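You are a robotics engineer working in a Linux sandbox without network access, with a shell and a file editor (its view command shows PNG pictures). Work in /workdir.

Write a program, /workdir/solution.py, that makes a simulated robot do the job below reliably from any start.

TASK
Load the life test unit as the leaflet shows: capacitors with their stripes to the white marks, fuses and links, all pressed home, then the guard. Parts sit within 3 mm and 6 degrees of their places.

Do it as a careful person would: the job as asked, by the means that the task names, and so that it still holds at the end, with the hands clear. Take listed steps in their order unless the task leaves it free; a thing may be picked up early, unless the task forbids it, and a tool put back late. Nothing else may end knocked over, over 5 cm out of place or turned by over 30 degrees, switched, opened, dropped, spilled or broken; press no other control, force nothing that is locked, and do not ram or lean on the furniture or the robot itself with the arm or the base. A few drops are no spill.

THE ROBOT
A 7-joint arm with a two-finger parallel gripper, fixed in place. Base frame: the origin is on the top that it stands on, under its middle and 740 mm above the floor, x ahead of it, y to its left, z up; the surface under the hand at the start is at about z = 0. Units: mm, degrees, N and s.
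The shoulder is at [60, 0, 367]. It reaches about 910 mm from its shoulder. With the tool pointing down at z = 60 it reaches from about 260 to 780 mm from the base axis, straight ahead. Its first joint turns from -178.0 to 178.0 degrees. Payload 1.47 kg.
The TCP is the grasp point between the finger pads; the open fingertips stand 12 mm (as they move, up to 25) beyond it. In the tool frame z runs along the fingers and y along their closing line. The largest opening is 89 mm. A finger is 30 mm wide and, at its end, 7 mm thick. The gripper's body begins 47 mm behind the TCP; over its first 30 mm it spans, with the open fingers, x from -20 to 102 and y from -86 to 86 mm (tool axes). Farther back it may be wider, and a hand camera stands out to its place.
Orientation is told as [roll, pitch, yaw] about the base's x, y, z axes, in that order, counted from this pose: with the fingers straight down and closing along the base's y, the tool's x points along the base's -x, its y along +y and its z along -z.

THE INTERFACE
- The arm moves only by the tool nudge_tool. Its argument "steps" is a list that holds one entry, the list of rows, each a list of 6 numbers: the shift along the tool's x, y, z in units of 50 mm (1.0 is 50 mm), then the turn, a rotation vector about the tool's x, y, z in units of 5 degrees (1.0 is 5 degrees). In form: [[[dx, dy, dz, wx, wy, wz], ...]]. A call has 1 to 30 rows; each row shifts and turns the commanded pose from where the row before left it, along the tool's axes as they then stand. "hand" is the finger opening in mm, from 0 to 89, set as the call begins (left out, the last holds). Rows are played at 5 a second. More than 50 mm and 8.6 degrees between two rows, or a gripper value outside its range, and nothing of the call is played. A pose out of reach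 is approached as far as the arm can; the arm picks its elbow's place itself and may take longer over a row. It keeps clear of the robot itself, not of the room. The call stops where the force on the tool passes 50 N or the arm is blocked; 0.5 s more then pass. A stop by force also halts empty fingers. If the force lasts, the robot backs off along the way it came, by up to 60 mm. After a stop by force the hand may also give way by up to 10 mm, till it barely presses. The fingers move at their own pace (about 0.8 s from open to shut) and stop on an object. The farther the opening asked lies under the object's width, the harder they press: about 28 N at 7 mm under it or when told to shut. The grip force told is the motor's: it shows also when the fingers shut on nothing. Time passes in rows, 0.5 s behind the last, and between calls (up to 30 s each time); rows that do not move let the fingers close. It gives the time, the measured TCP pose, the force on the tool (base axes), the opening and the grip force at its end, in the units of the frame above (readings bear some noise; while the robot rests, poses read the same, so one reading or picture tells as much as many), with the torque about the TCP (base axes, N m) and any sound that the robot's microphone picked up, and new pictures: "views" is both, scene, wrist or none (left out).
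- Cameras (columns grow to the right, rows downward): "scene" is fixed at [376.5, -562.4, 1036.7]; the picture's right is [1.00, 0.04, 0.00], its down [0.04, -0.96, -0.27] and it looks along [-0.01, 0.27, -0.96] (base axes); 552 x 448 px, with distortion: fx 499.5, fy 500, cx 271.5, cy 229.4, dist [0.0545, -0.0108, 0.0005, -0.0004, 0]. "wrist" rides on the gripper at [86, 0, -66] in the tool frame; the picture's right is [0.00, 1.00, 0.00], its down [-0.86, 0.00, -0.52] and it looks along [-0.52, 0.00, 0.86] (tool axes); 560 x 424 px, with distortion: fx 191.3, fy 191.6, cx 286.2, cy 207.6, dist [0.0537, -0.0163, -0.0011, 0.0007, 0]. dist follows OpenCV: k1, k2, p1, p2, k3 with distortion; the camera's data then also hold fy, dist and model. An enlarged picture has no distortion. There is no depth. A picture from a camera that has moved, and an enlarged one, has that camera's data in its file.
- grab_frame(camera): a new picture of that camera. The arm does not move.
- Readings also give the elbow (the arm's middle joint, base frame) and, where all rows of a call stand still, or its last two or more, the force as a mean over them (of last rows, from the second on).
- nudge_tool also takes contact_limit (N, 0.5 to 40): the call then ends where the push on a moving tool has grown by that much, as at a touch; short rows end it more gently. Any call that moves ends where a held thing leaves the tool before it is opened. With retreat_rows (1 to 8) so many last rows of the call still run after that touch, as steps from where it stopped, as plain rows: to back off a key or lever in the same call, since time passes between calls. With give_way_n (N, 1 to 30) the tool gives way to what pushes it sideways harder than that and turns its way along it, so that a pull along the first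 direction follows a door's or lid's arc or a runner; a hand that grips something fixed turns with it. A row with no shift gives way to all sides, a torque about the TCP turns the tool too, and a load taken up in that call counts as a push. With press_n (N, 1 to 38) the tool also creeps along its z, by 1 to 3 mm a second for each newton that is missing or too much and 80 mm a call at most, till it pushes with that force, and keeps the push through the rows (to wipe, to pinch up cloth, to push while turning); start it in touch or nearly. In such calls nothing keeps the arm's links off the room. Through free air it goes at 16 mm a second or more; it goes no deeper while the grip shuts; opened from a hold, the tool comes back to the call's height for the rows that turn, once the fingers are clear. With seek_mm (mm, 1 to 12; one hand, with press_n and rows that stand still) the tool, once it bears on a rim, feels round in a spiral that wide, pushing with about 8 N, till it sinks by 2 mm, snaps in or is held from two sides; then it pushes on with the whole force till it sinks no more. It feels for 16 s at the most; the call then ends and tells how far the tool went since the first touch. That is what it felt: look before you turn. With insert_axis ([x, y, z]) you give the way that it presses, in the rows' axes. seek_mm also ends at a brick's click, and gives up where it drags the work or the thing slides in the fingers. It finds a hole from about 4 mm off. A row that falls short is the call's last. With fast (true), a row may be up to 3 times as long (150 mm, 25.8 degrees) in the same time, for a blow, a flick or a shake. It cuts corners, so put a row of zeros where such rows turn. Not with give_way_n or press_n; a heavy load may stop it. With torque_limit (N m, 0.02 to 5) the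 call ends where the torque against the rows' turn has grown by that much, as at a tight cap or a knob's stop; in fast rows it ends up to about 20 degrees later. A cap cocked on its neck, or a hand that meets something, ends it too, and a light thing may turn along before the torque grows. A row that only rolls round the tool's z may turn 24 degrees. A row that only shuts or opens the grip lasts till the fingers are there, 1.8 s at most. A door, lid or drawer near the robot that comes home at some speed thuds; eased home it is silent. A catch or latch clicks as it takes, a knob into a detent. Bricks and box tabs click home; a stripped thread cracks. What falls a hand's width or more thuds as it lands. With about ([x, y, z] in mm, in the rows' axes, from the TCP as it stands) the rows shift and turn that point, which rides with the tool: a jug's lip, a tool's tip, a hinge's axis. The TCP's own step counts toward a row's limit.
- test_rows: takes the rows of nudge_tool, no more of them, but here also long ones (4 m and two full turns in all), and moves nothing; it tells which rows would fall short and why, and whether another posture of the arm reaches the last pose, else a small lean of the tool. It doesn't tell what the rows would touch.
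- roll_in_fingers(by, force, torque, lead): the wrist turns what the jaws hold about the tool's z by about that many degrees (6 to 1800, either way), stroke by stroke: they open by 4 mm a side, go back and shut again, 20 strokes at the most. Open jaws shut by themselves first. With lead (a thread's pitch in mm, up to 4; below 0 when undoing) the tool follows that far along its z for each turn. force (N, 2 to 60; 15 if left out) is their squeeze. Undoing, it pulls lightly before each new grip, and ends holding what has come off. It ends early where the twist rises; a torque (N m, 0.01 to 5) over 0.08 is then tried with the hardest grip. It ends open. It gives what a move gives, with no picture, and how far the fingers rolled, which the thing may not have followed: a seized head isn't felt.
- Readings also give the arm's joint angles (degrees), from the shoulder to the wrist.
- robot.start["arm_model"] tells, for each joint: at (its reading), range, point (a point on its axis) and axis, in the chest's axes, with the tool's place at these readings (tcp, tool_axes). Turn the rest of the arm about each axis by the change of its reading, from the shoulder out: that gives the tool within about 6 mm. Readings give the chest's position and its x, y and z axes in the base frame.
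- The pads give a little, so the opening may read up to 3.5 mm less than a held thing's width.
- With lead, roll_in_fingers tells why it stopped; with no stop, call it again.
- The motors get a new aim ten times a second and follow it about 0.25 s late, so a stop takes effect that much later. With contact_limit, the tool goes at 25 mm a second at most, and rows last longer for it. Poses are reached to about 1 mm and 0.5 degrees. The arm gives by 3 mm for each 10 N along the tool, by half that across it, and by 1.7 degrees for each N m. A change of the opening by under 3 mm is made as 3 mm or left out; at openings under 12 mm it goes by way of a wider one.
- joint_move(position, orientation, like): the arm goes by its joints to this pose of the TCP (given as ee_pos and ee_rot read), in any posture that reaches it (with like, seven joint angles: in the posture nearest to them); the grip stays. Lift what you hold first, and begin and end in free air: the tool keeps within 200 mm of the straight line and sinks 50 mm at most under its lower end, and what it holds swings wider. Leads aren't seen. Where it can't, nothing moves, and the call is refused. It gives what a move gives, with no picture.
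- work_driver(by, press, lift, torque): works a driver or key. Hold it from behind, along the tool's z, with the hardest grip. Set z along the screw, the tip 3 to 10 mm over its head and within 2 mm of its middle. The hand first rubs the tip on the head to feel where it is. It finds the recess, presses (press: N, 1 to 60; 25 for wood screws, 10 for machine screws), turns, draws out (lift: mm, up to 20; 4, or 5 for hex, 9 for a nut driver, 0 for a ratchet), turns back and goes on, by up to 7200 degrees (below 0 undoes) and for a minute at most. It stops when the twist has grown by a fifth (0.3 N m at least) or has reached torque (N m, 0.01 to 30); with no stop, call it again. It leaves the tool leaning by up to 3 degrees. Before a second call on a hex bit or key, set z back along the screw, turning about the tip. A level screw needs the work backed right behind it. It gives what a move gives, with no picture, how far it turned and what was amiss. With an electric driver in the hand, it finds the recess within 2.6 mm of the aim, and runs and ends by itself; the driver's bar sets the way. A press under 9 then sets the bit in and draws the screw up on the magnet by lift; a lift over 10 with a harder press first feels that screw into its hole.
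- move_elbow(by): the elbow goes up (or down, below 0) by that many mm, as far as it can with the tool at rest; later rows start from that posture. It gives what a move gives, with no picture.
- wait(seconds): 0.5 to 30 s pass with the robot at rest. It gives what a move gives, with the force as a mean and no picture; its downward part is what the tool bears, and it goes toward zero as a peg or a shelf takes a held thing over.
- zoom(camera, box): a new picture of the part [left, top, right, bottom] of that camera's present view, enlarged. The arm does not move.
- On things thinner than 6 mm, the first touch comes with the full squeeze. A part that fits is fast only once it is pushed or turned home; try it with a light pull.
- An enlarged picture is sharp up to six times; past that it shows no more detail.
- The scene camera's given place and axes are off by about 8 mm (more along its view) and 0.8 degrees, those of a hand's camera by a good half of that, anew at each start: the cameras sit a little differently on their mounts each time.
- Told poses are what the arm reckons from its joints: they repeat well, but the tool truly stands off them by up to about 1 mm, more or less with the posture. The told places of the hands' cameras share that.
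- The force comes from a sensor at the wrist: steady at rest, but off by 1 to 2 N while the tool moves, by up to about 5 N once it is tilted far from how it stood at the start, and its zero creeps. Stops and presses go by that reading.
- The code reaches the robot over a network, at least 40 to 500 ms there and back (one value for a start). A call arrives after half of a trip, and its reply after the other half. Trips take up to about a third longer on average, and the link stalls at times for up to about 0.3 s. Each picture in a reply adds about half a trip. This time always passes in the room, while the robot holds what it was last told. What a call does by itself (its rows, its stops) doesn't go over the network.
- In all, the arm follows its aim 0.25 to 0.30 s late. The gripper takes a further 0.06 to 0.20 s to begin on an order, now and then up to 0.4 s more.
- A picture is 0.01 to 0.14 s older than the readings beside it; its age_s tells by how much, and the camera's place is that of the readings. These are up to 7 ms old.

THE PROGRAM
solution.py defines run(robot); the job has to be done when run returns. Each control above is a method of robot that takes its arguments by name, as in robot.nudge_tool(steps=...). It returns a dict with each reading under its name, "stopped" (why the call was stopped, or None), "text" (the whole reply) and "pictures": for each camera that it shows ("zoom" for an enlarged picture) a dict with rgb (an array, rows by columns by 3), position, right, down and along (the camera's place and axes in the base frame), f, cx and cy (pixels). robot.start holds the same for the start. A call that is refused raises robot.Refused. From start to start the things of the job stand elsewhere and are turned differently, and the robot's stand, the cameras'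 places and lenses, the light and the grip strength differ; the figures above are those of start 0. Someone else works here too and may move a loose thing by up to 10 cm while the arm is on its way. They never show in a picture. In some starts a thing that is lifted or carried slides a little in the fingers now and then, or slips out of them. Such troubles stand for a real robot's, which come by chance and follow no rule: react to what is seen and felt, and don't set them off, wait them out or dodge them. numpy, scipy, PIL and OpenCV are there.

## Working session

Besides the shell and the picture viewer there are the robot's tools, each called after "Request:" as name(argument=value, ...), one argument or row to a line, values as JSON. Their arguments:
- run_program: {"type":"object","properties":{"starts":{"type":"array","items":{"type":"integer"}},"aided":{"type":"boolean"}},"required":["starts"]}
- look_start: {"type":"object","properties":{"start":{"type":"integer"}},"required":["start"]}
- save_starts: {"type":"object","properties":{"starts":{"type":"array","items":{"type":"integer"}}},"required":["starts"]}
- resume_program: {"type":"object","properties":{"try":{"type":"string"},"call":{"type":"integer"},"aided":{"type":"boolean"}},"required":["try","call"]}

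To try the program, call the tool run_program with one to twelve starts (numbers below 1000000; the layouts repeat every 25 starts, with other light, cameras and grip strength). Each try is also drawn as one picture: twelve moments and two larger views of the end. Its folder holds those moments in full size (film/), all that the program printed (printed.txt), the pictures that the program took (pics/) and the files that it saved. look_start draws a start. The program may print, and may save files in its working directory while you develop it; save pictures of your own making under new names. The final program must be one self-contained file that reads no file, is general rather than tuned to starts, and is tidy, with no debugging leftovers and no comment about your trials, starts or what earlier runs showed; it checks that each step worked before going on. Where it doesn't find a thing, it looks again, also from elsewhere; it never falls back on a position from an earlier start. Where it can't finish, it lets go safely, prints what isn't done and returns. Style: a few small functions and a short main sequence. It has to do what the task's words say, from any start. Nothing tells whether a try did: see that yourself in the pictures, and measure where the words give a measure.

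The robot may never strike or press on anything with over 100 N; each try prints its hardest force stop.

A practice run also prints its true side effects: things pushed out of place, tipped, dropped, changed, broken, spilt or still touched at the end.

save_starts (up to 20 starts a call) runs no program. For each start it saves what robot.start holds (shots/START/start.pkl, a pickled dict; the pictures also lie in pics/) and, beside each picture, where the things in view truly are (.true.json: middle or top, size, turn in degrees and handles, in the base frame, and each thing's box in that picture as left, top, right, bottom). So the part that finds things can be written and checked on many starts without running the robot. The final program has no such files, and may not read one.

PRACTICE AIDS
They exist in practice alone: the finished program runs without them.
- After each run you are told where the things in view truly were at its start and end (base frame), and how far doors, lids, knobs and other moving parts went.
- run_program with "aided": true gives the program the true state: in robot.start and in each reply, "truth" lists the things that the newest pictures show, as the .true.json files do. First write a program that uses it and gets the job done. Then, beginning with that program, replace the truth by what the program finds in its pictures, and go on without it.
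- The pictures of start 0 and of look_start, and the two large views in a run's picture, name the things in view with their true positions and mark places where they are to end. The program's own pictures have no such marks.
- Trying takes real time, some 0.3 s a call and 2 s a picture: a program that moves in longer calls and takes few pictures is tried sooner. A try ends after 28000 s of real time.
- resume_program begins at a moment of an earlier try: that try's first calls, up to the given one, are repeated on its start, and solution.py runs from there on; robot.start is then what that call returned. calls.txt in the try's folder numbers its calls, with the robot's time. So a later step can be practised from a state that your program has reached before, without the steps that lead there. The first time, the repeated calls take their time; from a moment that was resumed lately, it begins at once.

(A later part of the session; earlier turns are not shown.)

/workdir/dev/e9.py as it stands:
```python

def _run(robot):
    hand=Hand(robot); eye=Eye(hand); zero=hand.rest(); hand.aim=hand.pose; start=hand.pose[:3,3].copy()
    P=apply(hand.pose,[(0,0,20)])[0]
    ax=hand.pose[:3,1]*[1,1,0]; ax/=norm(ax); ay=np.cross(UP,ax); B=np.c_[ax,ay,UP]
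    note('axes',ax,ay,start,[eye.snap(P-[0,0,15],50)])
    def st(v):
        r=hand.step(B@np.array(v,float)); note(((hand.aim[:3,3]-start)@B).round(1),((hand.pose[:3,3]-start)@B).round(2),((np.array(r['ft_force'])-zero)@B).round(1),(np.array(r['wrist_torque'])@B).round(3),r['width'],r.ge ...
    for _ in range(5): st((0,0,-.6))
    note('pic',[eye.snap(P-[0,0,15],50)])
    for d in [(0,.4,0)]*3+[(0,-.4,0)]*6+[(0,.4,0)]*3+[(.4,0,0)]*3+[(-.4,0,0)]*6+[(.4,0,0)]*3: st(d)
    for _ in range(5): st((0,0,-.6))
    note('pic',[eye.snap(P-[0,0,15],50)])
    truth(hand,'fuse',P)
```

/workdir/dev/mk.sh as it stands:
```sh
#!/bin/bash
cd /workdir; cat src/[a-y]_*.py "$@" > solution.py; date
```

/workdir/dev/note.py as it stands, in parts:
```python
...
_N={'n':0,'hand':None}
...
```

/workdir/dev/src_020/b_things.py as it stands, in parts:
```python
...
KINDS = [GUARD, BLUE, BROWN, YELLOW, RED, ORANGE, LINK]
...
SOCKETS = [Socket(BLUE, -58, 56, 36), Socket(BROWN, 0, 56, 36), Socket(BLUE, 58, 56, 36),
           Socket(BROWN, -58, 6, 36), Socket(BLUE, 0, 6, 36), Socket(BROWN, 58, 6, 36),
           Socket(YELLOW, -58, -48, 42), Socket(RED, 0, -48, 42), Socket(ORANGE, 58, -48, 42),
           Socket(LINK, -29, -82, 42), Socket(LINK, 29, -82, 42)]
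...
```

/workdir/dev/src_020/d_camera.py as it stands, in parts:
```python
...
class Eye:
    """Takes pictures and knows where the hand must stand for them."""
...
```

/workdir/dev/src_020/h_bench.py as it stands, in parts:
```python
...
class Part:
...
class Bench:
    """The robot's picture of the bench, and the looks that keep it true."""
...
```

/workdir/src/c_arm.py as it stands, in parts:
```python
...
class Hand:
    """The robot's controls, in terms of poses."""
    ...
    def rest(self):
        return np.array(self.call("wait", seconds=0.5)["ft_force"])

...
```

```bash
cd /workdir; cat src/j_*.py; cat dev/res.py dev/e8.py dev/pk.py dev/ns.py
```

```text
# ---------------------------------------------------------------- deciding the next move

def free_of(kind, goals, solids, gap):
    """Those goals at which the part keeps this gap from the solids."""
    points = np.vstack([apply(solid.pose, grid(*[np.linspace(-1, 1, 5)] * 3) * solid.half) for solid in part_solids(kind, np.eye(4))])
    return goals[clearance(apply(goals, points), np.zeros(len(points)), solids) > gap]


def socket_goals(unit, socket):
    """A capacitor goes to its seat in the grip; a fuse or link, either way round, only with the ends of its pins."""
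    home = seat(unit, socket)
    if socket.kind.family == "capacitor":
        return Goals(home[None], np.zeros(1), 16)
    return Goals(home @ shift(z=socket.kind.pin_length - LEAD_IN) @ turn("z", [0, 180]), np.zeros(2), 60)


def ring_goals(bench, part):
    """Upright on a free ring, where the hand can then take the capacitor from above."""
    solids = bench.obstacles(part)
    rings = np.array([bench.kit @ shift(x, y, RING_TOP + part.kind.size[2] / 2) for x, y, _ in RINGS])
    rings = free_of(part.kind, rings, solids[len(RINGS):], 4)
    tools = rings @ shift(z=part.kind.size[2] / 2) @ pose(DOWN)
    costs = bench.hand.arm.postures(tools, solids, bench.hand.joints)[1] / 2 + strain(tools) if len(rings) else np.zeros(0)
    rings, costs = rings[np.isfinite(costs)], costs[np.isfinite(costs)]
    return Goals((rings[:, None] @ turn("z", np.arange(0, 360, 30))).reshape(-1, 4, 4), np.repeat(costs, 12), 60)


def free_places(bench, part):
    """Poses on the board, with their costs, in which the hand can take the lying part at a slant from its top end."""
    kind, solids = part.kind, bench.obstacles(part)
    x, y, yaw = grid(np.arange(-315, 316, 30), np.arange(-130, 131, 26), np.arange(0, 360, 30)).T
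    places = bench.kit @ flat(x, y, yaw, BOARD_TOP + kind.size[1] / 2)
    places = free_of(kind, places @ turn("x", 90), solids, 16)
    tools = [places @ turn("x", -45) @ turn("z", 90) @ pose(DOWN) @ shift(z=-22) @ turn("z", roll) for roll in (0, 180)]
    gaps = [hand_gaps(shift(z=8) @ tool, np.full(len(tool), kind.size[0]), 14, solids, False) for tool in tools]
    costs = strain(tools[0]) + 4 * ramp(gaps[0], 8, 0) + 4 * ramp(gaps[1], 8, 0) + norm(places[:, :3, 3] - part.place) / 400
    best = np.argsort(costs + 0.5 * RANDOM.random(len(costs)))[:24]
    return places[best], costs[best]


def on_board(bench, kind, poses):
    lowest = apply(poses, shape_of(kind).edges[:, :3])[..., 2].min(-1)
    return shift(z=bench.kit[2, 3] + BOARD_TOP - lowest) @ poses


def lying_goals(bench, part):
    """Lying on a free place with any side up; a part that stands on its head may also be tipped past its balance there."""
    kind, (places, costs) = part.kind, free_places(bench, part)
    rolls = turn("z", np.arange(0, 360, 15) - levelling(kind, part.pose) if kind.family == "capacitor" else [0, 180])
    if part.pose[2, 2] < -0.8:
        places, costs = np.concatenate([places, places @ turn("x", 35)]), np.r_[costs, costs + 2]
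    return Goals(on_board(bench, kind, (places[:, None] @ rolls).reshape(-1, 4, 4)), np.repeat(costs, len(rolls)), 60)


def shifted_goals(bench, part):
    """On a free place, but with the same side up as now."""
    places, costs = free_places(bench, part)
    bearings = [np.degrees(np.arctan2(T[..., 1, 2], T[..., 0, 2])) for T in (places, part.pose)]
    poses = flat(places[:, 0, 3], places[:, 1, 3], bearings[0] - bearings[1]) @ pose(part.pose[:3, :3])
    return Goals(on_board(bench, part.kind, poses), costs, 60)


def guard_rest_goals(bench, guard):
    x, y, yaw = grid(np.arange(-280, 281, 35), np.arange(-110, 111, 22), np.arange(0, 360, 90)).T
    places = bench.kit @ flat(x, y, yaw, BOARD_TOP + GUARD_DROP)
    places = free_of(GUARD, places[norm(places[:, :3, 3] - guard.place) > 90], bench.obstacles(guard), 8)
    return Goals(places, norm(places[:, :3, 3] - guard.place) / 200, 25)


def cheapest(worker, parts, goals_for, grips_for=firm_grips):
    """The part with the cheapest move to its goals, and that move; None if there is none."""
    bench, moves = worker.bench, []
    for part in parts:
        goals = goals_for(bench, part)
        if len(goals.pose):
            moves.append((part, plan_move(worker.hand, grips_for(part), part.pose, goals, bench.floor(), bench.obstacles(part), worker.misses)))
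    return min(((part, move) for part, move in moves if move), key=lambda pair: pair[1].cost, default=None)


def clearing_move(worker, parts):
    """A move that takes one of these parts to a free place."""
    if parts and parts[0].kind is GUARD:
        return cheapest(worker, parts, guard_rest_goals)
    choice = cheapest(worker, parts, lying_goals)
    if choice and choice[1].cost < 11:
        return choice
    pinch = cheapest(worker, parts, shifted_goals, pinches)
    return min(filter(None, (choice, pinch)), key=lambda pair: pair[1].cost, default=None)


def neighbours(bench, parts):
    """The other loose things close to these parts, nearest first."""
    def gap(other):
        return min(distance(solid, part.place) for solid in part_solids(other.kind, other.pose) for part in parts if part is not other)

    return sorted((other for other in bench.parts if parts != [other] and gap(other) < 70), key=gap)


def next_move(worker, socket):
    """The part to move next, its move, and whether that ends in the socket."""
    bench = worker.bench
    parts = bench.loose(socket.kind)
    if not parts:
        raise Setback(f"no {name_of(socket.kind)} is to be found")
    direct = cheapest(worker, parts, lambda *_: socket_goals(bench.unit, socket))
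    if direct:
        return *direct, True
    choice = socket.kind.family == "capacitor" and cheapest(worker, parts, ring_goals)
    choice = choice or clearing_move(worker, parts)
    for other in [] if choice else neighbours(bench, parts):
        choice = choice or clearing_move(worker, [other])
    if not choice:
        raise Setback(f"there is no way to take a {name_of(socket.kind)}")
    return *choice, False


# ---------------------------------------------------------------- the job

def sits(part, home):
    """Whether the part stands at its seat, and a capacitor with its stripe to the mark."""
    far, angle = apart(home @ turn("z", [0] if part.kind.family == "capacitor" else [0, 180]), part.pose)
    return far.min() < 4.5 and angle.min() < 8


def fill(worker, socket):
    """Bring a part into this socket, by way of a ring or a free place where needed, and press it home."""
    bench = worker.bench
    for _ in range(8):
        part, move, last = next_move(worker, socket)
        note("MOVE", socket, part.kind, part.place, last, move.firm, move.cost, lean_of(part.pose @ move.grip), lean_of(move.goal @ move.grip), (move.goal @ move.grip)[2, 0], move.goal, move.width, move.opening)
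        try:
            if not last:
                worker.set_down(part, move)
                if part.pose[2, 2] < 0.9 or part.kind is GUARD or not move.firm:
                    bench.remeasure(part)
                continue
            before = bench.unit
            if bench.find_unit() > 4:
                raise Setback("the unit has been moved")
            worker.plug(part, move._replace(goal=bench.unit @ inverse(before) @ move.goal), socket)
        except Moved:
            bench.remeasure(part)
            continue
        for _ in range(2):
            pressed = worker.press(part, socket)
            if not sits(part, seat(bench.unit, socket)):
                break
            if pressed:
                bench.parts.remove(part)
                bench.filled.append(socket)
                return
        bench.remeasure(part)
    raise Setback(f"the {name_of(socket.kind)} would not go home")


def cover(worker):
    bench = worker.bench
    if not bench.loose(GUARD):
        raise Setback("the guard is not to be found")
    guard = bench.loose(GUARD)[0]
    bench.remeasure(guard)
    bench.find_unit()
    goals = bench.unit @ flat(0, GUARD_Y, np.array([0, 180]), PCB_TOP + GUARD_DROP)
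    choice = cheapest(worker, [guard], lambda *_: Goals(goals, np.zeros(2), 25))
    if not choice:
        raise Setback("there is no way to take the guard")
    worker.cover(*choice)
    bench.remeasure(guard)
    far, angle = apart(goals, guard.pose)
    note("guard", far, angle)
    if far.min() > 2.5 or angle.min() > 3:
        raise Setback("the guard does not sit in its place")


def set_up(worker):
    hand, bench = worker.hand, worker.bench
    hand.line(shift(z=max(0, 380 - hand.pose[2, 3])) @ hand.pose, 40)
    bench.glance()
    bench.calibrate()
    bench.take_stock()


def recover(worker):
    worker.back_off()
    with suppress(Setback):
        worker.bench.find_unit()
    worker.bench.take_stock()


def persist(worker, step, *arguments, tries=6):
    """Try a step till it works, looking everything over after each setback."""
    for _ in range(tries):
        try:
            step(worker, *arguments)
            return True
        except Setback as setback:
            print("Setback:", setback)
            note("SETBACK", setback)
        try:
            recover(worker)
        except Setback as setback:
            note("SETBACK in recovery", setback)
    return False


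def run(robot):
    hand = Hand(robot)
    worker = Worker(Bench(hand, Eye(hand)))
    set_up(worker)
    undone = [name_of(socket.kind) for socket in SOCKETS if not persist(worker, fill, socket)]
    if undone or not persist(worker, cover):
        undone.append("guard")
    hand.line(shift(z=80) @ hand.pose, contact_limit=10)
    print("Not done: " + ", ".join(undone) if undone else "The unit is loaded and its guard is on.")


def restore(robot,d,s):
    S=_pickle.load(open(d,'rb')); st=_pickle.load(open(f'/workdir/shots/{s}/start.pkl','rb')); now=robot.start
    class R:
        start=st
        def __getattr__(self,n): return getattr(robot,n)
    hand=Hand(R()); eye=Eye(hand); b=Bench(hand,eye); hand.rest(); hand.aim=hand.pose
    eye.mount,eye.gains,b.unit,b.kit,b.leaflet=S['mount'],S['gains'],S['unit'],S['kit'],S['leaf']
    b.parts=[Part([k for k in KINDS if k[:2]==t[:2]][0],T) for t,T in S['parts']]
    b.filled=[SOCKETS[i] for i in S.get('filled',[])]
    return hand,eye,b
def truth(hand,name,near):
    T=[t for t in hand.call('grab_frame',camera='scene')['truth'] if name in t['name']]
    T=min(T,key=lambda t:norm(np.array(t['centre'])-near)) if T else None
    note('TRUTH',T and {k:T[k] for k in('centre','yaw','tilt','foot_top_z')})
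def shot(eye,P,span,tag): note(tag,[eye.snap(P,span)])
def steps_down(hand,n,d,limit=36,way=-UP):
    for i in range(n):
        r=hand.call('nudge_tool',steps=[[list(way@hand.pose[:3,:3]*d/50)+[0,0,0]]+[[0]*6]*2])
        note('  step',hand.pose[:3,3].round(2),np.round(r['ft_force'],1),r['width'],r['stopped'],r.get('sound',''), 'click' in r['text'])
        if abs(r['ft_force'][2])>limit or r['stopped']: break

_N['limit']=900; _N['most']=1
def _run(robot):
    hand = Hand(robot)
    worker = Worker(Bench(hand, Eye(hand)))
    set_up(worker)
    for i in (6,9,7,10,8): persist(worker, fill, SOCKETS[i], tries=1)
    persist(worker, cover, tries=1)
import sys,re,glob
N=int(sys.argv[2]) if len(sys.argv)>2 else 7
for d in sorted(glob.glob(f'runs/{sys.argv[1]}_start*')):
    print('==',d); line='';n=0
    for l in open(d+'/log.txt'):
        w=l.split()
        if ' sight ' in l: 
            if line: print(line)
            line=w[0]+' '+' '.join(w[5:7])+' d'+w[-1]+' '; n=0
        elif not line: continue
        elif ' peck ' in l:
            v=[float(x) for x in re.search(r'\[(.*?)\]',l).group(1).split()]
            if w[4].startswith('1.5'):
                n+=1
                if n<=N: line+=f' ({v[0]:.1f},{v[1]:.1f}){v[2]:.1f}'
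            elif n<=N: line+=f'>{v[2]:.1f}'
        elif ' held ' in l and n: line+=' T'+re.search(r'tilt (\d+)',l).group(1) if 'tilt' in l else ''
        elif ' sink ' in l: line+=f" #{n} sink"+re.search(r'\[(.*?)\]',l).group(1).split()[2]
        elif ' touch ' in l: line+=" touch"+re.search(r'\[(.*?)\]',l).group(1).split()[2]
        elif ' push ' in l: last=l
        elif ' home ' in l and 'mar' in l:
            m=re.search(r'sup (\S+).* mar 0 (\S+) (\S+)',l); f=re.findall(r'\[(.*?)\]',last); line+=f" F[{f[2]}] xy[{f[1]}] {last.split()[-1]} sup{m.group(1)} {m.group(2)} h{m.group(3)} "+l[l.find('| err'):].strip()[:60]; print(line); line=''
        elif 'SETBACK' in l: print(line,f'#{n} FAIL'); line=''
    if line: print(line)
import sys,glob,cv2,numpy as np
# ns.py rundir [first last | list]: sheet of note pictures
d=sys.argv[1]; fs=sorted(glob.glob(d+'/n[0-9]*.jpg'))
if len(sys.argv)>2:
    want=set()
    for a in sys.argv[2:]:
        want|=set(range(int(a.split('-')[0]),int(a.split('-')[-1])+1))
    fs=[f for f in fs if int(f[-7:-4]) in want]
rows=[[]];W=1920
for f in fs:
    im=cv2.imread(f)
    if sum(i.shape[1] for i in rows[-1])+im.shape[1]>W: rows.append([])
    rows[-1].append(im)
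out=[]
for r in rows:
    h=max(i.shape[0] for i in r); r=np.hstack([np.pad(i,((0,h-i.shape[0]),(0,0),(0,0))) for i in r]); out.append(r)
w=max(r.shape[1] for r in out)
cv2.imwrite('/workdir/dev/a.png',np.vstack([np.pad(r,((0,0),(0,w-r.shape[1]),(0,0))) for r in out]))
```

Request:
resume_program(
  try="021_start21",
  call=233,
  aided=true,
)

```text
start 21: the program crashed; ended at 335 s after 0 calls; force stops 0; side effects: life red fuse is still touched; picture: runs/022_start21/film.png
truly, at the start (base frame, mm): life test unit middle [490.0, 65.0, 30.0], turned 0.0 degrees; clear guard middle [733.0, 180.0, 48.0], turned 0.0 degrees; blue test capacitor middle [230.0, -14.0, 27.0], turned 12.0 degrees; brown test capacitor middle [324.0, 239.0, 24.0], turned -18.0 degrees; blue test capacitor middle [330.0, 95.0, 27.0], turned 55.0 degrees; brown test capacitor middle [209.0, 200.0, 25.0], turned 31.0 degrees; blue test capacitor middle [290.0, 14.0, 27.0], turned 38.0 degrees; brown test capacitor middle [269.0, 195.0, 25.0], turned -45.0 degrees; yellow plug-in fuse middle [500.0, 195.0, 17.0], turned 137.0 degrees; red plug-in fuse middle [526.0, -74.0, 10.0], turned -4.0 degrees; orange plug-in fuse middle [701.0, -56.0, 17.0], turned 91.0 degrees; white link plug middle [770.0, -64.0, 18.0], turned -130.0 degrees; white link plug middle [652.0, -46.0, 18.0], turned -117.0 degrees; red banana plug middle [105.0, 202.0, 6.0], turned 0.0 degrees; red test lead middle [85.0, 356.0, 3.0]; leaflet middle [570.0, 430.0, 133.0], turned -5.0 degrees
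truly, at the end (base frame, mm): life test unit middle [490.0, 65.0, 30.0], turned 0.0 degrees; clear guard middle [733.0, 180.0, 48.0], turned 0.0 degrees; blue test capacitor middle [230.0, -14.0, 27.0], turned 12.0 degrees; brown test capacitor middle [324.0, 239.0, 24.0], turned -18.0 degrees; blue test capacitor middle [330.0, 95.0, 27.0], turned 56.0 degrees; brown test capacitor middle [209.0, 200.0, 25.0], turned 31.0 degrees; blue test capacitor middle [290.0, 14.0, 27.0], turned 38.0 degrees; brown test capacitor middle [269.0, 195.0, 25.0], turned -45.0 degrees; yellow plug-in fuse middle [432.0, 17.0, 48.0], turned -180.0 degrees; red plug-in fuse middle [490.0, 17.0, 56.0], turned 0.0 degrees; orange plug-in fuse middle [701.0, -56.0, 17.0], turned 91.0 degrees; white link plug middle [770.0, -64.0, 18.0], turned -130.0 degrees; white link plug middle [461.0, -17.0, 47.0], turned -180.0 degrees; life test kit board middle [490.0, 95.0, 13.0], turned 0.0 degrees; leaflet middle [570.0, 430.0, 133.0], turned -5.0 degrees; red banana plug middle [105.0, 202.0, 6.0], turned 0.0 degrees
Traceback (most recent call last):
  File "solution.py", line 1926, in run
    try: _run(robot)
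         ~~~~^^^^^^^
  File "solution.py", line 1952, in _run
    hand=Hand(robot); eye=Eye(hand); zero=hand.rest(); hand.aim=hand.pose; start=hand.pose[:3,3].copy()
                          ~~~^^^^^^
  File "solution.py", line 528, in __init__
    self.lens = View(hand.robot.start["pictures"]["wrist"])
                     ~~~~~~~~~~~~~~~~~~~~~~~~~~~~^^^^^^^^^
KeyError: 'wrist'
```

```bash
cd /workdir; ls runs/021_start21 | grep -v jpg; grep -n "peck\|sight\|SETB\|held" runs/021_start21/log.txt | sed -n 1,80p | cut -c1-200; cat >> dev/res.py <<'E'
def restore2(robot,d,state):
    S=_pickle.load(open(f'/workdir/runs/{d}/state{state}.pkl','rb')); st=_pickle.load(open(f'/workdir/runs/{d}/start.pkl','rb'))
    class R:
        start=st
        def __getattr__(self,n): return getattr(robot,n)
    hand=Hand(R()); eye=Eye(hand); b=Bench(hand,eye); _N['t0']=1; _N['saved']=1; hand.rest(); hand.aim=hand.pose
    eye.mount,eye.gains,b.unit,b.kit,b.leaflet,b.level=S['mount'],S['gains'],S['unit'],S['kit'],S['leaf'],S['level']
    b.parts=[Part([k for k in KINDS if k[:2]==t[:2]][0],T) for t,T in S['parts']]
    b.filled=[SOCKETS[i] for i in S.get('filled',[])]
    return hand,eye,b
E
sed -i "s/hand=Hand(robot); eye=Eye(hand); zero/hand,eye,b=restore2(robot,'021_start21',7); zero/" dev/e9.py; dev/mk.sh dev/note.py dev/res.py dev/e9.py
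```

```text
calls.txt
film
film.png
log.txt
pics
printed.txt
solution.py
start.pkl
state10.pkl
state6.pkl
state7.pkl
state8.pkl
state9.pkl
statecover.pkl
21:t175 c121 cpu51 [014] held yellow fuse at [503.4 199.3  60.4] z[ 0.68  0.73 -0.01] sup 0.96 col 0.86 mar 0 [-0.6  0.4  0.7 -0.1 -0.  -0.3] | err [-0.4  1.2 -0.5] tilt 90 yaw 137/137
22:t182 c126 cpu51 [015] held yellow fuse at [432.6 -14.6 106.2] z[-0.  0.  1.] sup 1.0 col 0.76 mar 0 [-0.7  1.2 -0.7  0.1 -0.  -0.3] | err [-0.4  0.4 -0.4] tilt 0 yaw -180/-180
23:t182 c127 cpu51 [016] sight socket6 1 [ 0.09 -0.2 ] 0.95
25:t190 c131 cpu51  peck 1.50 [-0.35  0.08  4.6 ] True [0.4, 0.4, -0.2] [-0.09, 0.02, 0.01]
26:t192 c132 cpu51  peck 4 [ 0.24 -0.03  2.93] True [0.4, 0.7, 0.9] [-0.06, 0.02, 0.01]
27:t194 c133 cpu51  peck 6 [ 0.04 -0.23  0.73] True [0.1, 0.8, 1.1] [-0.05, 0.01, -0.03]
43:t244 c170 cpu54 [020] held link at [645.9 -42.2  61.1] z[-0.89  0.45  0.01] sup 0.88 col 0.93 mar 0 [0.7 0.2 0.1 0.  0.2 0. ] | err [-0.7  1.2 -1. ] tilt 90 yaw -117/63
44:t252 c176 cpu55 [021] held link at [461.1 -39.6 114.5] z[-0.   -0.02  1.  ] sup 0.94 col 0.34 mar 0 [ 0.1  1.  -1.4  0.9  0.   0. ] | err [ 0.2  2.5 -0.5] tilt 0 yaw -180/0
45:t252 c177 cpu55 [022] sight socket9 1 [-0.17  0.21] 0.46
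47:t259 c181 cpu55  peck 1.50 [ 0.74 -0.07  5.5 ] True [0.3, 0.7, 0.1] [-0.05, 0.02, 0.01]
48:t261 c182 cpu55  peck 4 [ 0.24 -0.37  5.6 ] True [0.5, 0.6, 0.7] [-0.06, 0.03, 0.02]
49:t265 c185 cpu55  peck 1.50 [-0.42  1.95  4.44] True [0.1, 0.9, 0.4] [-0.05, 0.03, -0.03]
50:t267 c186 cpu55  peck 4 [0.18 1.74 2.25] True [-0.4, 1.6, 0.8] [-0.03, 0.02, -0.05]
67:t316 c221 cpu57 [026] held red fuse at [526.  -80.2  52. ] z[-0.06 -0.93 -0.36] sup 0.96 col 0.39 mar 0 [-0.4 -0.5  0.1  0.1  0.1 -0.1] | err [ 0.3 -0.  -1. ] tilt 109 yaw -4/-3
68:t324 c226 cpu57 [027] held red fuse at [490.6  46.3 110.3] z[0. 0. 1.] sup 0.89 col 0.75 mar 0 [ 0.1  0.8 -0.9 -0.1  0.1 -0.1] | err [-0.4  1.3 -0.3] tilt 2 yaw 0/0
69:t324 c227 cpu57 [028] sight socket7 1 [-0.91 -0.05] 0.38
71:t331 c231 cpu58  peck 1.50 [ 0.36 -0.17  5.57] True [0.4, 0.0, 0.2] [-0.01, 0.01, -0.06]
72:t333 c232 cpu58  peck 4 [ 0.38 -0.1   4.51] True [0.5, -0.1, 0.5] [-0.03, -0.01, -0.05]
73:t335 c233 cpu58  peck 6 [0.24 0.03 4.43] True [0.4, 0.1, -0.1] [-0.02, 0.01, -0.06]
74:t339 c236 cpu58  peck 1.50 [ 0.03 -0.65  5.72] True [0.3, 0.5, 0.1] [0.01, 0.02, -0.03]
75:t341 c237 cpu58  peck 4 [ 0.44 -0.85  4.22] True [0.2, 0.1, 0.6] [-0.03, -0.01, -0.04]
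76:t343 c238 cpu58  peck 6 [ 0.51 -0.72  4.05] True [0.2, -0.1, 0.6] [-0.03, -0.03, -0.04]
77:t347 c241 cpu58  peck 1.50 [-0.08  1.21  6.31] True [0.1, 0.0, 0.3] [-0.03, 0.0, -0.02]
78:t348 c242 cpu58  peck 4 [-0.08  1.41  6.31] True [0.1, 0.0, 0.1] [0.0, 0.01, -0.02]
79:t352 c245 cpu58  peck 1.50 [ 0.12 -1.01  5.42] True [0.2, 0.1, 0.1] [-0.01, -0.02, -0.03]
80:t354 c246 cpu58  peck 4 [-0.31 -0.99  4.38] True [0.7, 0.2, 0.8] [-0.03, -0.04, -0.03]
81:t356 c247 cpu58  peck 6 [ 0.14 -1.17  3.17] True [0.4, -0.3, 0.7] [-0.02, 0.0, -0.04]
82:t360 c250 cpu58  peck 1.50 [ 0.12 -0.82  5.25] True [0.3, -0.6, 0.3] [-0.03, 0.0, -0.04]
83:t362 c251 cpu58  peck 4 [-0.08 -0.89  4.47] True [0.5, -1.8, 1.0] [-0.09, -0.03, -0.03]
84:t364 c252 cpu58  peck 6 [-0.12 -0.59  3.17] True [1.8, -2.9, 1.1] [-0.12, -0.07, -0.01]
85:t368 c255 cpu58  peck 1.50 [-0.65  0.83  6.27] True [0.0, 0.2, 0.4] [-0.01, 0.0, -0.01]
86:t370 c256 cpu58  peck 4 [-0.55  0.93  6.27] True [0.0, 0.2, 0.5] [-0.01, 0.01, -0.02]
87:t373 c259 cpu58  peck 1.50 [0.04 1.08 6.15] True [0.1, 0.3, 0.3] [-0.03, 0.0, -0.01]
88:t375 c260 cpu58  peck 4 [0.13 1.26 6.19] True [-0.1, 0.3, 0.4] [-0.02, 0.0, -0.01]
89:t378 c263 cpu58  peck 1.50 [ 0.24 -2.14  6.19] True [0.1, 0.1, 0.4] [0.0, 0.0, -0.01]
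90:t380 c264 cpu58  peck 4 [ 0.24 -2.04  6.19] True [0.0, 0.2, 0.5] [0.01, 0.01, -0.01]
91:t382 c267 cpu58 [029] held red fuse at [490.1  15.9  64.5] z[-0.01 -0.01  1.  ] sup 0.89 col 0.39 mar 0 [-0.   0.6 -1.3  0.1  0.  -0.1] | err [ 0.2  0.9 -1.1] tilt 1 yaw 1/1
92:t385 c269 cpu58  peck 1.50 [-1.13 -0.3   5.  ] True [0.3, 0.0, 0.2] [-0.02, -0.01, -0.01]
93:t387 c270 cpu58  peck 4 [-0.37 -0.53  3.94] True [0.7, -0.1, 0.5] [-0.03, -0.02, -0.02]
94:t389 c271 cpu58  peck 6 [-0.31 -0.5   3.7 ] True [1.3, -0.3, 0.1] [0.0, -0.03, -0.02]
95:t393 c274 cpu58  peck 1.50 [ 0.79 -0.4   4.4 ] True [0.2, 0.1, 0.1] [0.0, -0.01, -0.02]
96:t395 c275 cpu58  peck 4 [ 0.7  -0.37  4.32] True [-0.3, 0.5, 0.6] [-0.06, 0.0, -0.02]
97:t397 c276 cpu58  peck 6 [ 0.38 -0.12  3.61] True [-0.1, 0.1, 0.1] [-0.01, -0.01, -0.02]
98:t401 c279 cpu58  peck 1.50 [0.24 2.7  5.59] True [0.0, 0.1, 0.5] [-0.02, -0.02, 0.0]
99:t403 c280 cpu58  peck 4 [0.34 2.93 5.65] True [-0.1, 0.1, 0.4] [0.01, -0.02, 0.01]
100:t406 c283 cpu58  peck 1.50 [-0.47 -1.08  5.05] True [0.2, 0.5, -0.1] [0.0, -0.02, -0.01]
101:t408 c284 cpu58  peck 4 [-0.62 -1.4   3.8 ] True [1.1, 0.1, -0.1] [0.03, -0.04, -0.01]
102:t411 c285 cpu58  peck 6 [-0.02 -1.3   2.8 ] True [0.5, 0.2, 0.3] [-0.01, -0.02, -0.02]
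103:t415 c288 cpu58  peck 1.50 [1.18 1.4  5.6 ] True [-0.2, 0.1, 0.4] [-0.01, -0.01, 0.0]
104:t416 c289 cpu58  peck 4 [0.88 1.52 5.55] True [-0.3, 0.1, 0.4] [-0.02, -0.01, 0.01]
105:t420 c292 cpu58  peck 1.50 [-0.8 -1.   4.9] True [0.0, -0.3, 0.6] [-0.03, -0.03, -0.02]
106:t422 c293 cpu58  peck 4 [-0.54 -0.79  4.17] True [0.5, -0.9, 0.9] [-0.07, -0.01, -0.06]
107:t424 c294 cpu58  peck 6 [-0.17 -0.67  3.32] True [0.9, -2.4, 0.7] [-0.11, -0.07, 0.0]
108:t428 c297 cpu58  peck 1.50 [-1.18 -0.72  4.54] True [0.4, -0.6, -0.2] [-0.01, -0.03, -0.01]
109:t430 c298 cpu58  peck 4 [-0.92 -0.73  4.04] True [0.1, -0.5, 0.6] [-0.05, -0.05, 0.0]
110:t432 c299 cpu58  peck 6 [-0.16 -0.57  2.82] True [0.5, -1.0, 1.0] [-0.07, 0.0, -0.03]
111:t437 c302 cpu58  peck 1.50 [-0.86 -0.07  4.22] True [0.4, -0.2, 0.0] [0.0, -0.04, 0.01]
112:t438 c303 cpu58  peck 4 [-0.38 -0.3   3.46] True [0.2, 0.1, 0.5] [-0.05, -0.04, -0.01]
113:t441 c304 cpu58  peck 6 [ 0.04 -0.3   2.59] True [0.2, -0.6, 0.8] [-0.02, -0.02, 0.0]
114:t443 c307 cpu58 [030] held red fuse at [489.2  18.5  64.5] z[ 0. -0.  1.] sup 0.91 col 0.36 mar 0 [-0.1  1.  -1.6  0.  -0.   0. ] | err [ 0.2  0.5 -1.1] tilt 0 yaw 1/1
115:t446 c309 cpu58  peck 1.50 [-0.69 -0.01  4.94] True [0.0, 0.1, 0.4] [-0.03, -0.01, -0.03]
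116:t448 c310 cpu58  peck 4 [-0.55  0.02  3.57] True [0.5, -0.5, 0.8] [-0.04, -0.02, -0.03]
117:t450 c311 cpu58  peck 6 [-0.22 -0.08  3.2 ] True [0.4, -0.7, 0.6] [-0.05, -0.02, -0.02]
118:t454 c314 cpu58  peck 1.50 [-0.66  1.6   5.51] True [0.0, -0.1, 0.1] [-0.02, -0.01, 0.0]
119:t456 c315 cpu58  peck 4 [-0.56  1.7   5.51] True [0.2, -0.1, 0.2] [0.03, 0.02, -0.02]
120:t459 c318 cpu58  peck 1.50 [-0.7  -1.96  5.66] True [-0.1, 0.2, 0.3] [-0.03, -0.01, 0.0]
121:t461 c319 cpu58  peck 4 [-0.56 -1.83  5.72] True [-0.1, 0.3, 0.5] [-0.01, 0.01, -0.01]
122:t465 c322 cpu58  peck 1.50 [0.88 0.3  4.41] True [0.1, 0.2, 0.3] [-0.02, -0.02, -0.01]
123:t467 c323 cpu58  peck 4 [0.78 0.4  4.01] True [-0.1, 0.1, 0.1] [-0.05, -0.02, -0.02]
124:t468 c324 cpu58  peck 6 [0.76 0.3  4.01] True [0.0, 0.2, 0.3] [-0.03, -0.01, -0.04]
125:t472 c327 cpu58  peck 1.50 [-1.08  0.1   4.71] True [0.0, 0.0, 0.4] [-0.02, -0.02, -0.01]
126:t474 c328 cpu58  peck 4 [-0.58  0.3   3.61] True [0.5, -0.1, 0.5] [-0.02, -0.04, -0.01]
127:t476 c329 cpu58  peck 6 [-0.52  0.25  3.53] True [0.6, 0.1, 0.5] [-0.01, -0.04, 0.0]
128:t480 c332 cpu58  peck 1.50 [ 0.25 -2.51  5.64] True [0.0, 0.0, 0.3] [0.0, -0.01, 0.01]
129:t482 c333 cpu58  peck 4 [ 0.25 -2.41  5.64] True [-0.1, 0.3, 0.7] [0.01, 0.01, -0.01]
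130:t486 c336 cpu58  peck 1.50 [-0.37  2.24  5.53] True [-0.1, 0.3, 0.2] [-0.03, -0.02, 0.01]
131:t487 c337 cpu58  peck 4 [-0.27  2.24  5.53] True [-0.2, 0.3, 0.4] [-0.01, -0.03, 0.02]
132:t491 c340 cpu58  peck 1.50 [-1.27 -1.26  5.53] True [-0.1, 0.3, 0.5] [0.0, -0.02, 0.01]
133:t492 c341 cpu58  peck 4 [-1.33 -1.13  5.38] True [-0.5, 0.6, 0.1] [0.0, -0.02, 0.01]
134:t494 c344 cpu59 [031] held red fuse at [488.3  17.2  64.4] z[0. 0. 1.] sup 0.92 col 0.36 mar 0 [-0.   0.8 -1.5  0.1 -0.   0.1] | err [-0.7  1.2 -1.2] tilt 1 yaw 0/0
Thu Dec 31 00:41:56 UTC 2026
```

Request:
resume_program(
  try="021_start21",
  call=233,
  aided=true,
)

```text
start 21: the program ran to its end; ended at 381 s after 40 calls; force stops 0; side effects: life red fuse is still touched; picture: runs/023_start21/film.png
truly, at the start (base frame, mm): life test unit middle [490.0, 65.0, 30.0], turned 0.0 degrees; clear guard middle [733.0, 180.0, 48.0], turned 0.0 degrees; blue test capacitor middle [230.0, -14.0, 27.0], turned 12.0 degrees; brown test capacitor middle [324.0, 239.0, 24.0], turned -18.0 degrees; blue test capacitor middle [330.0, 95.0, 27.0], turned 55.0 degrees; brown test capacitor middle [209.0, 200.0, 25.0], turned 31.0 degrees; blue test capacitor middle [290.0, 14.0, 27.0], turned 38.0 degrees; brown test capacitor middle [269.0, 195.0, 25.0], turned -45.0 degrees; yellow plug-in fuse middle [500.0, 195.0, 17.0], turned 137.0 degrees; red plug-in fuse middle [526.0, -74.0, 10.0], turned -4.0 degrees; orange plug-in fuse middle [701.0, -56.0, 17.0], turned 91.0 degrees; white link plug middle [770.0, -64.0, 18.0], turned -130.0 degrees; white link plug middle [652.0, -46.0, 18.0], turned -117.0 degrees; red banana plug middle [105.0, 202.0, 6.0], turned 0.0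 degrees; red test lead middle [85.0, 356.0, 3.0]; leaflet middle [570.0, 430.0, 133.0], turned -5.0 degrees
truly, at the end (base frame, mm): life test unit middle [490.0, 65.0, 30.0], turned 0.0 degrees; clear guard middle [733.0, 180.0, 48.0], turned 0.0 degrees; blue test capacitor middle [230.0, -14.0, 27.0], turned 12.0 degrees; brown test capacitor middle [325.0, 239.0, 24.0], turned -18.0 degrees; blue test capacitor middle [330.0, 95.0, 27.0], turned 56.0 degrees; brown test capacitor middle [209.0, 200.0, 25.0], turned 31.0 degrees; blue test capacitor middle [290.0, 14.0, 27.0], turned 38.0 degrees; brown test capacitor middle [269.0, 195.0, 25.0], turned -45.0 degrees; yellow plug-in fuse middle [432.0, 17.0, 48.0], turned -180.0 degrees; red plug-in fuse middle [490.0, 17.0, 54.0], turned 0.0 degrees; orange plug-in fuse middle [701.0, -56.0, 17.0], turned 91.0 degrees; white link plug middle [771.0, -64.0, 18.0], turned -130.0 degrees; white link plug middle [461.0, -17.0, 47.0], turned -180.0 degrees; life test kit board middle [490.0, 95.0, 13.0], turned 0.0 degrees; leaflet middle [570.0, 430.0, 133.0], turned -5.0 degrees; red banana plug middle [105.0, 202.0, 6.0], turned 0.0 degrees
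```

```bash
cd /workdir; cat runs/023_start21/log.txt | cut -c1-200; python dev/ns.py runs/023_start21
```

```text
t338 c3 cpu0 [001] axes [1.   0.01 0.  ] [-0.01  1.    0.  ] [489.8  41.4  75. ]
t339 c4 cpu0  [ 0.   0.  -0.6] [0. 0. 0.] [ 0.1 -0.   0.2] [-0.01  0.01 -0.06] 28.80 None
t340 c5 cpu0  [ 0.   0.  -1.2] [ 0.1  0.1 -0.1] [-0.8 -0.1  3.3] [-0.06  0.03 -0.06] 28.80 None
t342 c6 cpu0  [ 0.   0.  -1.8] [ 0.1  0.1 -0.1] [-0.8  0.   3.4] [-0.07  0.03 -0.06] 28.80 None
t343 c7 cpu0  [ 0.   0.  -2.4] [ 0.1  0.2 -0.2] [-1.7 -0.1  5.9] [-0.14  0.05 -0.07] 28.80 None
t344 c8 cpu0  [ 0.  0. -3.] [ 0.   0.3 -0.2] [-1.  -0.1  7.8] [-0.18  0.05 -0.05] 28.80 None
t344 c9 cpu0 [002] pic
t345 c10 cpu0  [-0.   0.4 -3. ] [ 0.   0.3 -0.2] [-1.   0.   7.8] [-0.18  0.04 -0.05] 28.80 None
t347 c11 cpu0  [-0.   0.8 -3. ] [ 0.1  0.4 -0.3] [-2.  -1.4  8.6] [-0.23  0.07 -0.06] 28.80 None
t348 c12 cpu0  [-0.   1.2 -3. ] [ 0.1  0.4 -0.4] [-1.9 -1.4  8.3] [-0.25  0.07 -0.07] 28.80 None
t349 c13 cpu0  [-0.   0.8 -3. ] [ 0.1  0.4 -0.4] [-2.1 -1.3  8.3] [-0.25  0.05 -0.05] 28.80 None
t350 c14 cpu0  [-0.   0.4 -3. ] [ 0.2  0.3 -0.3] [-2.  -0.3  6.1] [-0.17  0.05 -0.06] 28.80 None
t352 c15 cpu0  [ 0.  0. -3.] [ 0.2  0.3 -0.3] [-2.  -0.2  6.3] [-0.15  0.06 -0.06] 28.80 None
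t353 c16 cpu0  [ 0.  -0.4 -3. ] [ 0.   0.3 -0.3] [-1.1  0.   7.7] [-0.21  0.04 -0.05] 28.80 None
t354 c17 cpu0  [ 0.  -0.8 -3. ] [ 0.   0.2 -0.2] [-0.6  1.1  5.4] [-0.11  0.04 -0.07] 28.80 None
t356 c18 cpu0  [ 0.  -1.2 -3. ] [ 0.   0.1 -0.2] [-0.6  1.   5.5] [-0.1   0.03 -0.07] 28.80 None
t357 c19 cpu0  [ 0.  -0.8 -3. ] [ 0.   0.1 -0.2] [-0.7  1.   5.3] [-0.11  0.02 -0.06] 28.80 None
t358 c20 cpu0  [ 0.  -0.4 -3. ] [ 0.   0.1 -0.3] [-0.7  0.9  5.4] [-0.1   0.02 -0.05] 28.80 None
t359 c21 cpu0  [ 0.  0. -3.] [ 0.2  0.3 -0.4] [-2.7 -0.2  8.6] [-0.19  0.07 -0.06] 28.80 None
t361 c22 cpu0  [ 0.4 -0.  -3. ] [ 0.2  0.3 -0.4] [-2.6  0.   8.5] [-0.21  0.08 -0.07] 28.80 None
t362 c23 cpu0  [ 0.8 -0.  -3. ] [ 0.2  0.3 -0.4] [-2.7 -0.1  8.5] [-0.2   0.07 -0.07] 28.80 None
t363 c24 cpu0  [ 1.2 -0.  -3. ] [ 0.2  0.3 -0.4] [-2.5  0.1  8.4] [-0.22  0.09 -0.08] 28.80 None
t364 c25 cpu0  [ 0.8 -0.  -3. ] [ 0.2  0.3 -0.4] [-2.7  0.   8.6] [-0.2   0.07 -0.06] 28.80 None
t366 c26 cpu0  [ 0.4 -0.  -3. ] [ 0.2  0.3 -0.4] [-2.4 -0.1  8.6] [-0.18  0.09 -0.08] 28.80 None
t367 c27 cpu0  [ 0.  0. -3.] [ 0.2  0.3 -0.4] [-2.4  0.   8.5] [-0.21  0.08 -0.08] 28.80 None
t368 c28 cpu0  [-0.4  0.  -3. ] [ 0.1  0.2 -0.4] [-0.2  0.   5.4] [-0.13  0.01 -0.04] 28.80 None
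t369 c29 cpu0  [-0.8  0.  -3. ] [ 0.1  0.2 -0.4] [-0.3  0.   5.4] [-0.13 -0.01 -0.03] 28.80 None
t371 c30 cpu0  [-1.2  0.  -3. ] [-0.1  0.1 -0.4] [1.5 0.1 4.5] [-0.09 -0.09  0.03] 28.80 None
t372 c31 cpu0  [-0.8  0.  -3. ] [ 0.   0.2 -0.4] [0.3 0.2 5.1] [-0.12 -0.02 -0.03] 28.80 None
t373 c32 cpu0  [-0.4  0.  -3. ] [ 0.   0.2 -0.4] [ 0.2 -0.   4.9] [-0.12 -0.02 -0.02] 28.80 None
t374 c33 cpu0  [ 0.  0. -3.] [ 0.1  0.2 -0.5] [-1.5  0.2  6. ] [-0.16  0.06 -0.08] 28.80 None
t376 c34 cpu0  [ 0.   0.  -3.6] [ 0.   0.3 -1. ] [-0.8  0.   7.1] [-0.16  0.01 -0.04] 28.80 None
t377 c35 cpu0  [ 0.   0.  -4.2] [ 0.   0.3 -1. ] [-0.7  0.   7. ] [-0.15  0.02 -0.05] 28.80 None
t378 c36 cpu0  [ 0.   0.  -4.8] [ 0.1  0.5 -1.7] [-1.1 -0.1  8.4] [-0.14  0.02 -0.07] 28.80 None
t379 c37 cpu0  [ 0.   0.  -5.4] [ 0.1  0.5 -1.7] [-0.9  0.   8.2] [-0.16  0.04 -0.08] 28.80 None
t381 c38 cpu0  [ 0.  0. -6.] [ 0.   0.1 -2.6] [-0.7  0.3  8.1] [-0.19  0.03 -0.12] 28.80 None
t381 c39 cpu0 [003] pic
t381 c40 cpu0  TRUTH {'centre': [490.0, 17.0, 54.0], 'yaw': 0.0, 'tilt': 2, 'foot_top_z': [37.0, 70.0]}
t381 c40 cpu0  END wall 93.43
```

View /workdir/dev/a.png

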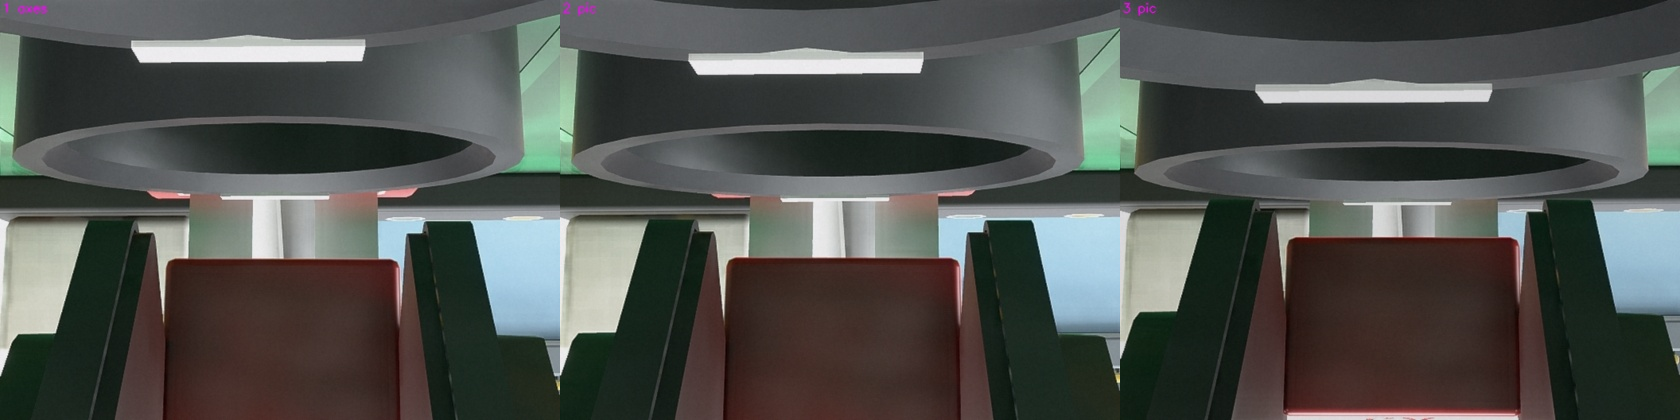

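```bash
cd /workdir; python dev/pk.py 021 6 | cut -c1-330
```

```text
== runs/021_start1
t261 socket6 1 d0.65  (0.3,0.1)4.1>3.0>0.8 #1 sink0.27 touch6.69 F[-0.1  0.1 10.9] xy[-0.3 -0.2 -4.6] snap sup0.8 True h2.09 | err [-0.3 -0.1 -2. ] tilt 0 yaw 90/-90
t377 socket9 0 d0.45  (0.8,0.6)6.0>2.2 #1 sink2.18 touch7.09 F[0.4 0.  8.7] xy[-1.1 -0.1 -6. ] snap sup1.0 True h1.09 | err [ 0.4 -0.1 -1.9] tilt 0 yaw 90/-90
t488 socket7 1 d0.62  (-0.0,0.7)5.0>5.1 (0.8,0.0)5.1>5.1 (-1.5,-0.3)4.4>4.2>3.3 (-1.8,-0.1)4.2>3.5>3.3 (-0.6,-0.2)4.7>4.6>4.7 (1.0,0.0)5.3>5.3 T1 T1 T1 T0 #40 FAIL
== runs/021_start12
t235 socket6 1 d0.96  (-0.2,-0.5)5.7>4.3>4.1 (0.9,-0.0)6.3>6.5 (-1.0,0.2)5.7>5.0 (0.8,0.6)6.5>6.3 (-0.5,-0.7)6.0>4.8>4.7 (-0.5,-1.1)6.0>6.0 T1 T2 T4 T17 #40 FAIL
t669 socket9 1 d0.46  (-0.6,-0.7)4.6>4.6>4.6 (0.1,0.2)5.2>5.1 (0.7,1.0)5.8>5.8 (-0.5,-0.6)4.5>4.5>4.7 (-1.2,-1.7)5.6>5.5 (0.7,-0.0)5.7>5.6 T1 T0 T1 T2
== runs/021_start2
t260 socket6 1 d0.39  (0.4,0.5)3.5>2.7>0.8 #1 sink0.75 touch6.48 F[-0.2  0.7 10.9] xy[-0.4  0.4 -5.1] snap sup0.73 True h1.38 | err [ 0.   0.4 -1.9] tilt 0 yaw 135/-45
t323 socket9 1 d0.47  (0.2,0.4)4.6>0.9 #1 sink0.56 touch7.45 F[0.6 0.8 8.8] xy[ 0.3  1.6 -6.6] snap sup1.0 True h0.85 | err [ 0.   0.3 -1.8] tilt 1 yaw 135/-45
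t430 socket7 1 d0.47  (-0.2,-0.1)4.3>3.6>3.5 (0.2,0.1)4.4>3.7>3.7 (-0.2,-1.0)5.5>4.5>4.5 (0.8,0.7)5.8>5.8 (-1.7,-0.3)5.7>2.9>1.6 #5 sink1.53 touch7.51 F[-0.1  0.2 11.4] xy[-0.3  0.6 -6.5] snap sup0.79 True h1.01 | err [-0.7 -0.6 -2.1] tilt 0 yaw -45/-45
t522 socket10 1 d0.96  (0.4,0.2)4.3>3.5>3.5 (-0.1,0.5)4.5>1.7 #2 sink1.66 touch8.08 F[-0.5  0.3  9.1] xy[-0.4  0.7 -7.3] snap sup1.0 True h0.78 | err [ 0.3  0.  -1.9] tilt 0 yaw 135/-45
== runs/021_start21
t182 socket6 1 d0.95  (-0.3,0.1)4.6>2.9>0.7 #1 sink0.74 touch5.75 F[-0.3 -0.3 10.4] xy[-0.1 -0.2 -4.7] snap sup0.82 True h1.05 | err [ 0.3  0.1 -1.7] tilt 0 yaw -180/0
t252 socket9 1 d0.46  (0.7,-0.1)5.5>5.6 (-0.4,1.9)4.4>2.2 #2 sink0.96 touch7.17 F[0.1 0.  9.8] xy[-0.4 -0.5 -7.5] snap sup1.0 True h-0.33 | err [ 0.4  0.8 -0.5] tilt 0 yaw -180/0
t324 socket7 1 d0.38  (0.4,-0.2)5.6>4.5>4.4 (0.0,-0.7)5.7>4.2>4.0 (-0.1,1.2)6.3>6.3 (0.1,-1.0)5.4>4.4>3.2 (0.1,-0.8)5.2>4.5>3.2 (-0.7,0.8)6.3>6.3 T1 T0 T1 T2 #40 FAIL
t680 socket10 1 d0.47  (0.1,-0.4)4.5>0.7 #1 sink0.6 touch6.38 F[-0.6 -0.4  8.9] xy[-0.2 -0.3 -5.6] snap sup1.0 True h0.78 | err [ 0.2  1.4 -1.5] tilt 0 yaw -180/1
t818 socket8 1 d0.66  (0.4,-0.5)5.1>3.7>3.6 (-0.1,1.1)5.9>5.9 (0.2,0.0)4.8>3.7>1.9 #3 sink1.21 touch6.46 F[-0.2  0.2 10.4] xy[-0.5 -0.7 -6.5] snap sup0.77 True h-0.04 | err [-0.   0.7 -0.7] tilt 0 yaw 0/1
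== runs/021_start23
t207 socket6 1 d0.69  (-0.2,-0.5)4.4>3.4>3.4 (-0.5,0.9)4.8>1.1 #2 sink-0.04 touch6.07 F[-1.   0.  10.2] xy[-0.3  0.1 -5.8] snap sup0.85 True h0.27 | err [ 0.  -1.  -0.5] tilt 0 yaw 135/-45
t275 socket9 1 d0.34  (-0.8,-0.4)5.7>5.4 (0.9,0.4)4.9>4.9 (0.5,1.6)4.2>2.6>1.4 #3 sink0. touch6.51 F[-0.7  0.   9.6] xy[-0.8  0.6 -6.5] snap sup1.0 True h0.01 | err [ 0.1 -0.8 -0.2] tilt 0 yaw 135/-45
t386 socket7 1 d0.46  (-0.6,-0.2)3.8>3.0>1.0 #1 sink0.95 touch7.03 F[-0.8  0.7 11.5] xy[-0.6  0.3 -6.3] snap sup0.79 True h0.73 | err [-0.9 -1.2 -1.5] tilt 0 yaw -45/-45
t448 socket10 0 d0.93  (0.3,0.8)5.3>2.3 #1 sink1.1 touch6.48 F[-0.7 -0.2  9.5] xy[-0.3  0.3 -5.7] snap sup1.0 True h0.78 | err [-0.3 -0.7 -1.2] tilt 0 yaw 135/-45
== runs/021_start4
t274 socket6 1 d0.28  (-0.8,0.3)4.0>3.2>1.7 #1 sink1.74 touch7.92 F[ 0.1  0.3 11.5] xy[-0.2  0.6 -7.3] snap sup0.79 True h0.62 | err [ 0.1  1.1 -1.6] tilt 0 yaw -180/-0
t353 socket9 1 d0.66  (0.0,-0.5)3.9>0.9 #1 sink0.06 touch6.35 F[ 0.2 -0.4  9.1] xy[-0.5  0.3 -5.9] snap sup1.0 True h0.45 | err [-0.   0.7 -1.4] tilt 1 yaw -180/0
t422 socket7 0 d0.96  (0.1,-0.5)5.2>4.1>3.9 (-0.1,0.5)5.9>5.8 (-0.4,-0.4)5.2>4.2>4.0 (-0.5,-0.4)5.1>3.9>3.1 (-0.6,-0.2)4.8>4.0>3.5 (-1.3,-0.2)5.4>5.3 T2 T1 T0 T3 #40 FAIL
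t851 socket10 1 d0.28  (0.1,-0.3)4.2>2.9>0.9 #1 sink0.3 touch6.28 F[-0.1  0.7  9.3] xy[-0.5  0.9 -5.3] snap sup1.0 True h0.98 | err [ 0.2  1.3 -1.4] tilt 1 yaw 180/-0
== runs/021_start7
t209 socket6 1 d0.68  (0.6,0.3)4.5>2.7>2.4 #1 sink0.7 touch6.24 F[-0.5  0.8 14.1] xy[-0.2  0.  -4.9] snap sup0.82 True h1.34 | err [ 0.   0.2 -1.7] tilt 0 yaw 89/-91
t281 socket9 1 d0.49  (0.5,-0.4)4.7>1.5 #1 sink0.75 touch6.63 F[0.  0.4 9.3] xy[-0.6  0.1 -5.5] snap sup1.0 True h1.13 | err [-0.7  0.4 -1.4] tilt 0 yaw 89/-91
t388 socket7 1 d0.59  (-0.0,-0.1)5.5>5.4 (1.2,0.2)5.6>5.6 (-0.8,-0.2)5.0>3.3>2.5 (1.1,-0.0)5.4>5.3 (-0.7,-0.1)4.3>3.4>2.6 (0.6,-0.2)5.4>5.3 T0 T2 T2 #26 sink2.25 touch8.24 F[ 1.4 -0.1 14. ] xy[ 0.6  0.3 -7.7] snap sup0.77 True h0.54 | err [-0.2  0.2 -0.7] tilt 1 yaw -91/-91
t636 socket10 1 d0.30  (1.2,-0.0)3.4>2.0 #1 sink1.43 touch7.04 F[1.  0.1 9.2] xy[-0.3  0.1 -6.6] snap sup1.0 True h0.44 | err [ 0.5  0.5 -0.4] tilt 1 yaw 89/-91
t741 socket8 1 d0.67  (-0.2,-0.1)4.0>3.3>2.3 #1 sink0.69 touch6.85 F[ 0.4  0.  16.6] xy[-0.3  0.  -6.9] snap sup0.76 True h-0.05 | err [ 0.1  0.6 -0.7] tilt 0 yaw -91/-91
== runs/021_start9
t227 socket6 1 d0.47  (-0.7,-0.3)4.2>3.2>2.5 #1 sink2.51 touch8.76 F[ 0.6 -0.5  9.7] xy[-1.   1.  -8.3] snap sup0.83 True h0.46 | err [-0.3  0.3 -0.9] tilt 0 yaw -141/39
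t465 socket7 1 d0.48  (0.1,0.2)4.7>2.5>1.9 #1 sink0.53 touch6.91 F[ 0.  -0.2 12.2] xy[-0.4  0.1 -5.8] snap sup0.79 True h1.11 | err [-0.4 -0.5 -1.8] tilt 0 yaw 39/39
```

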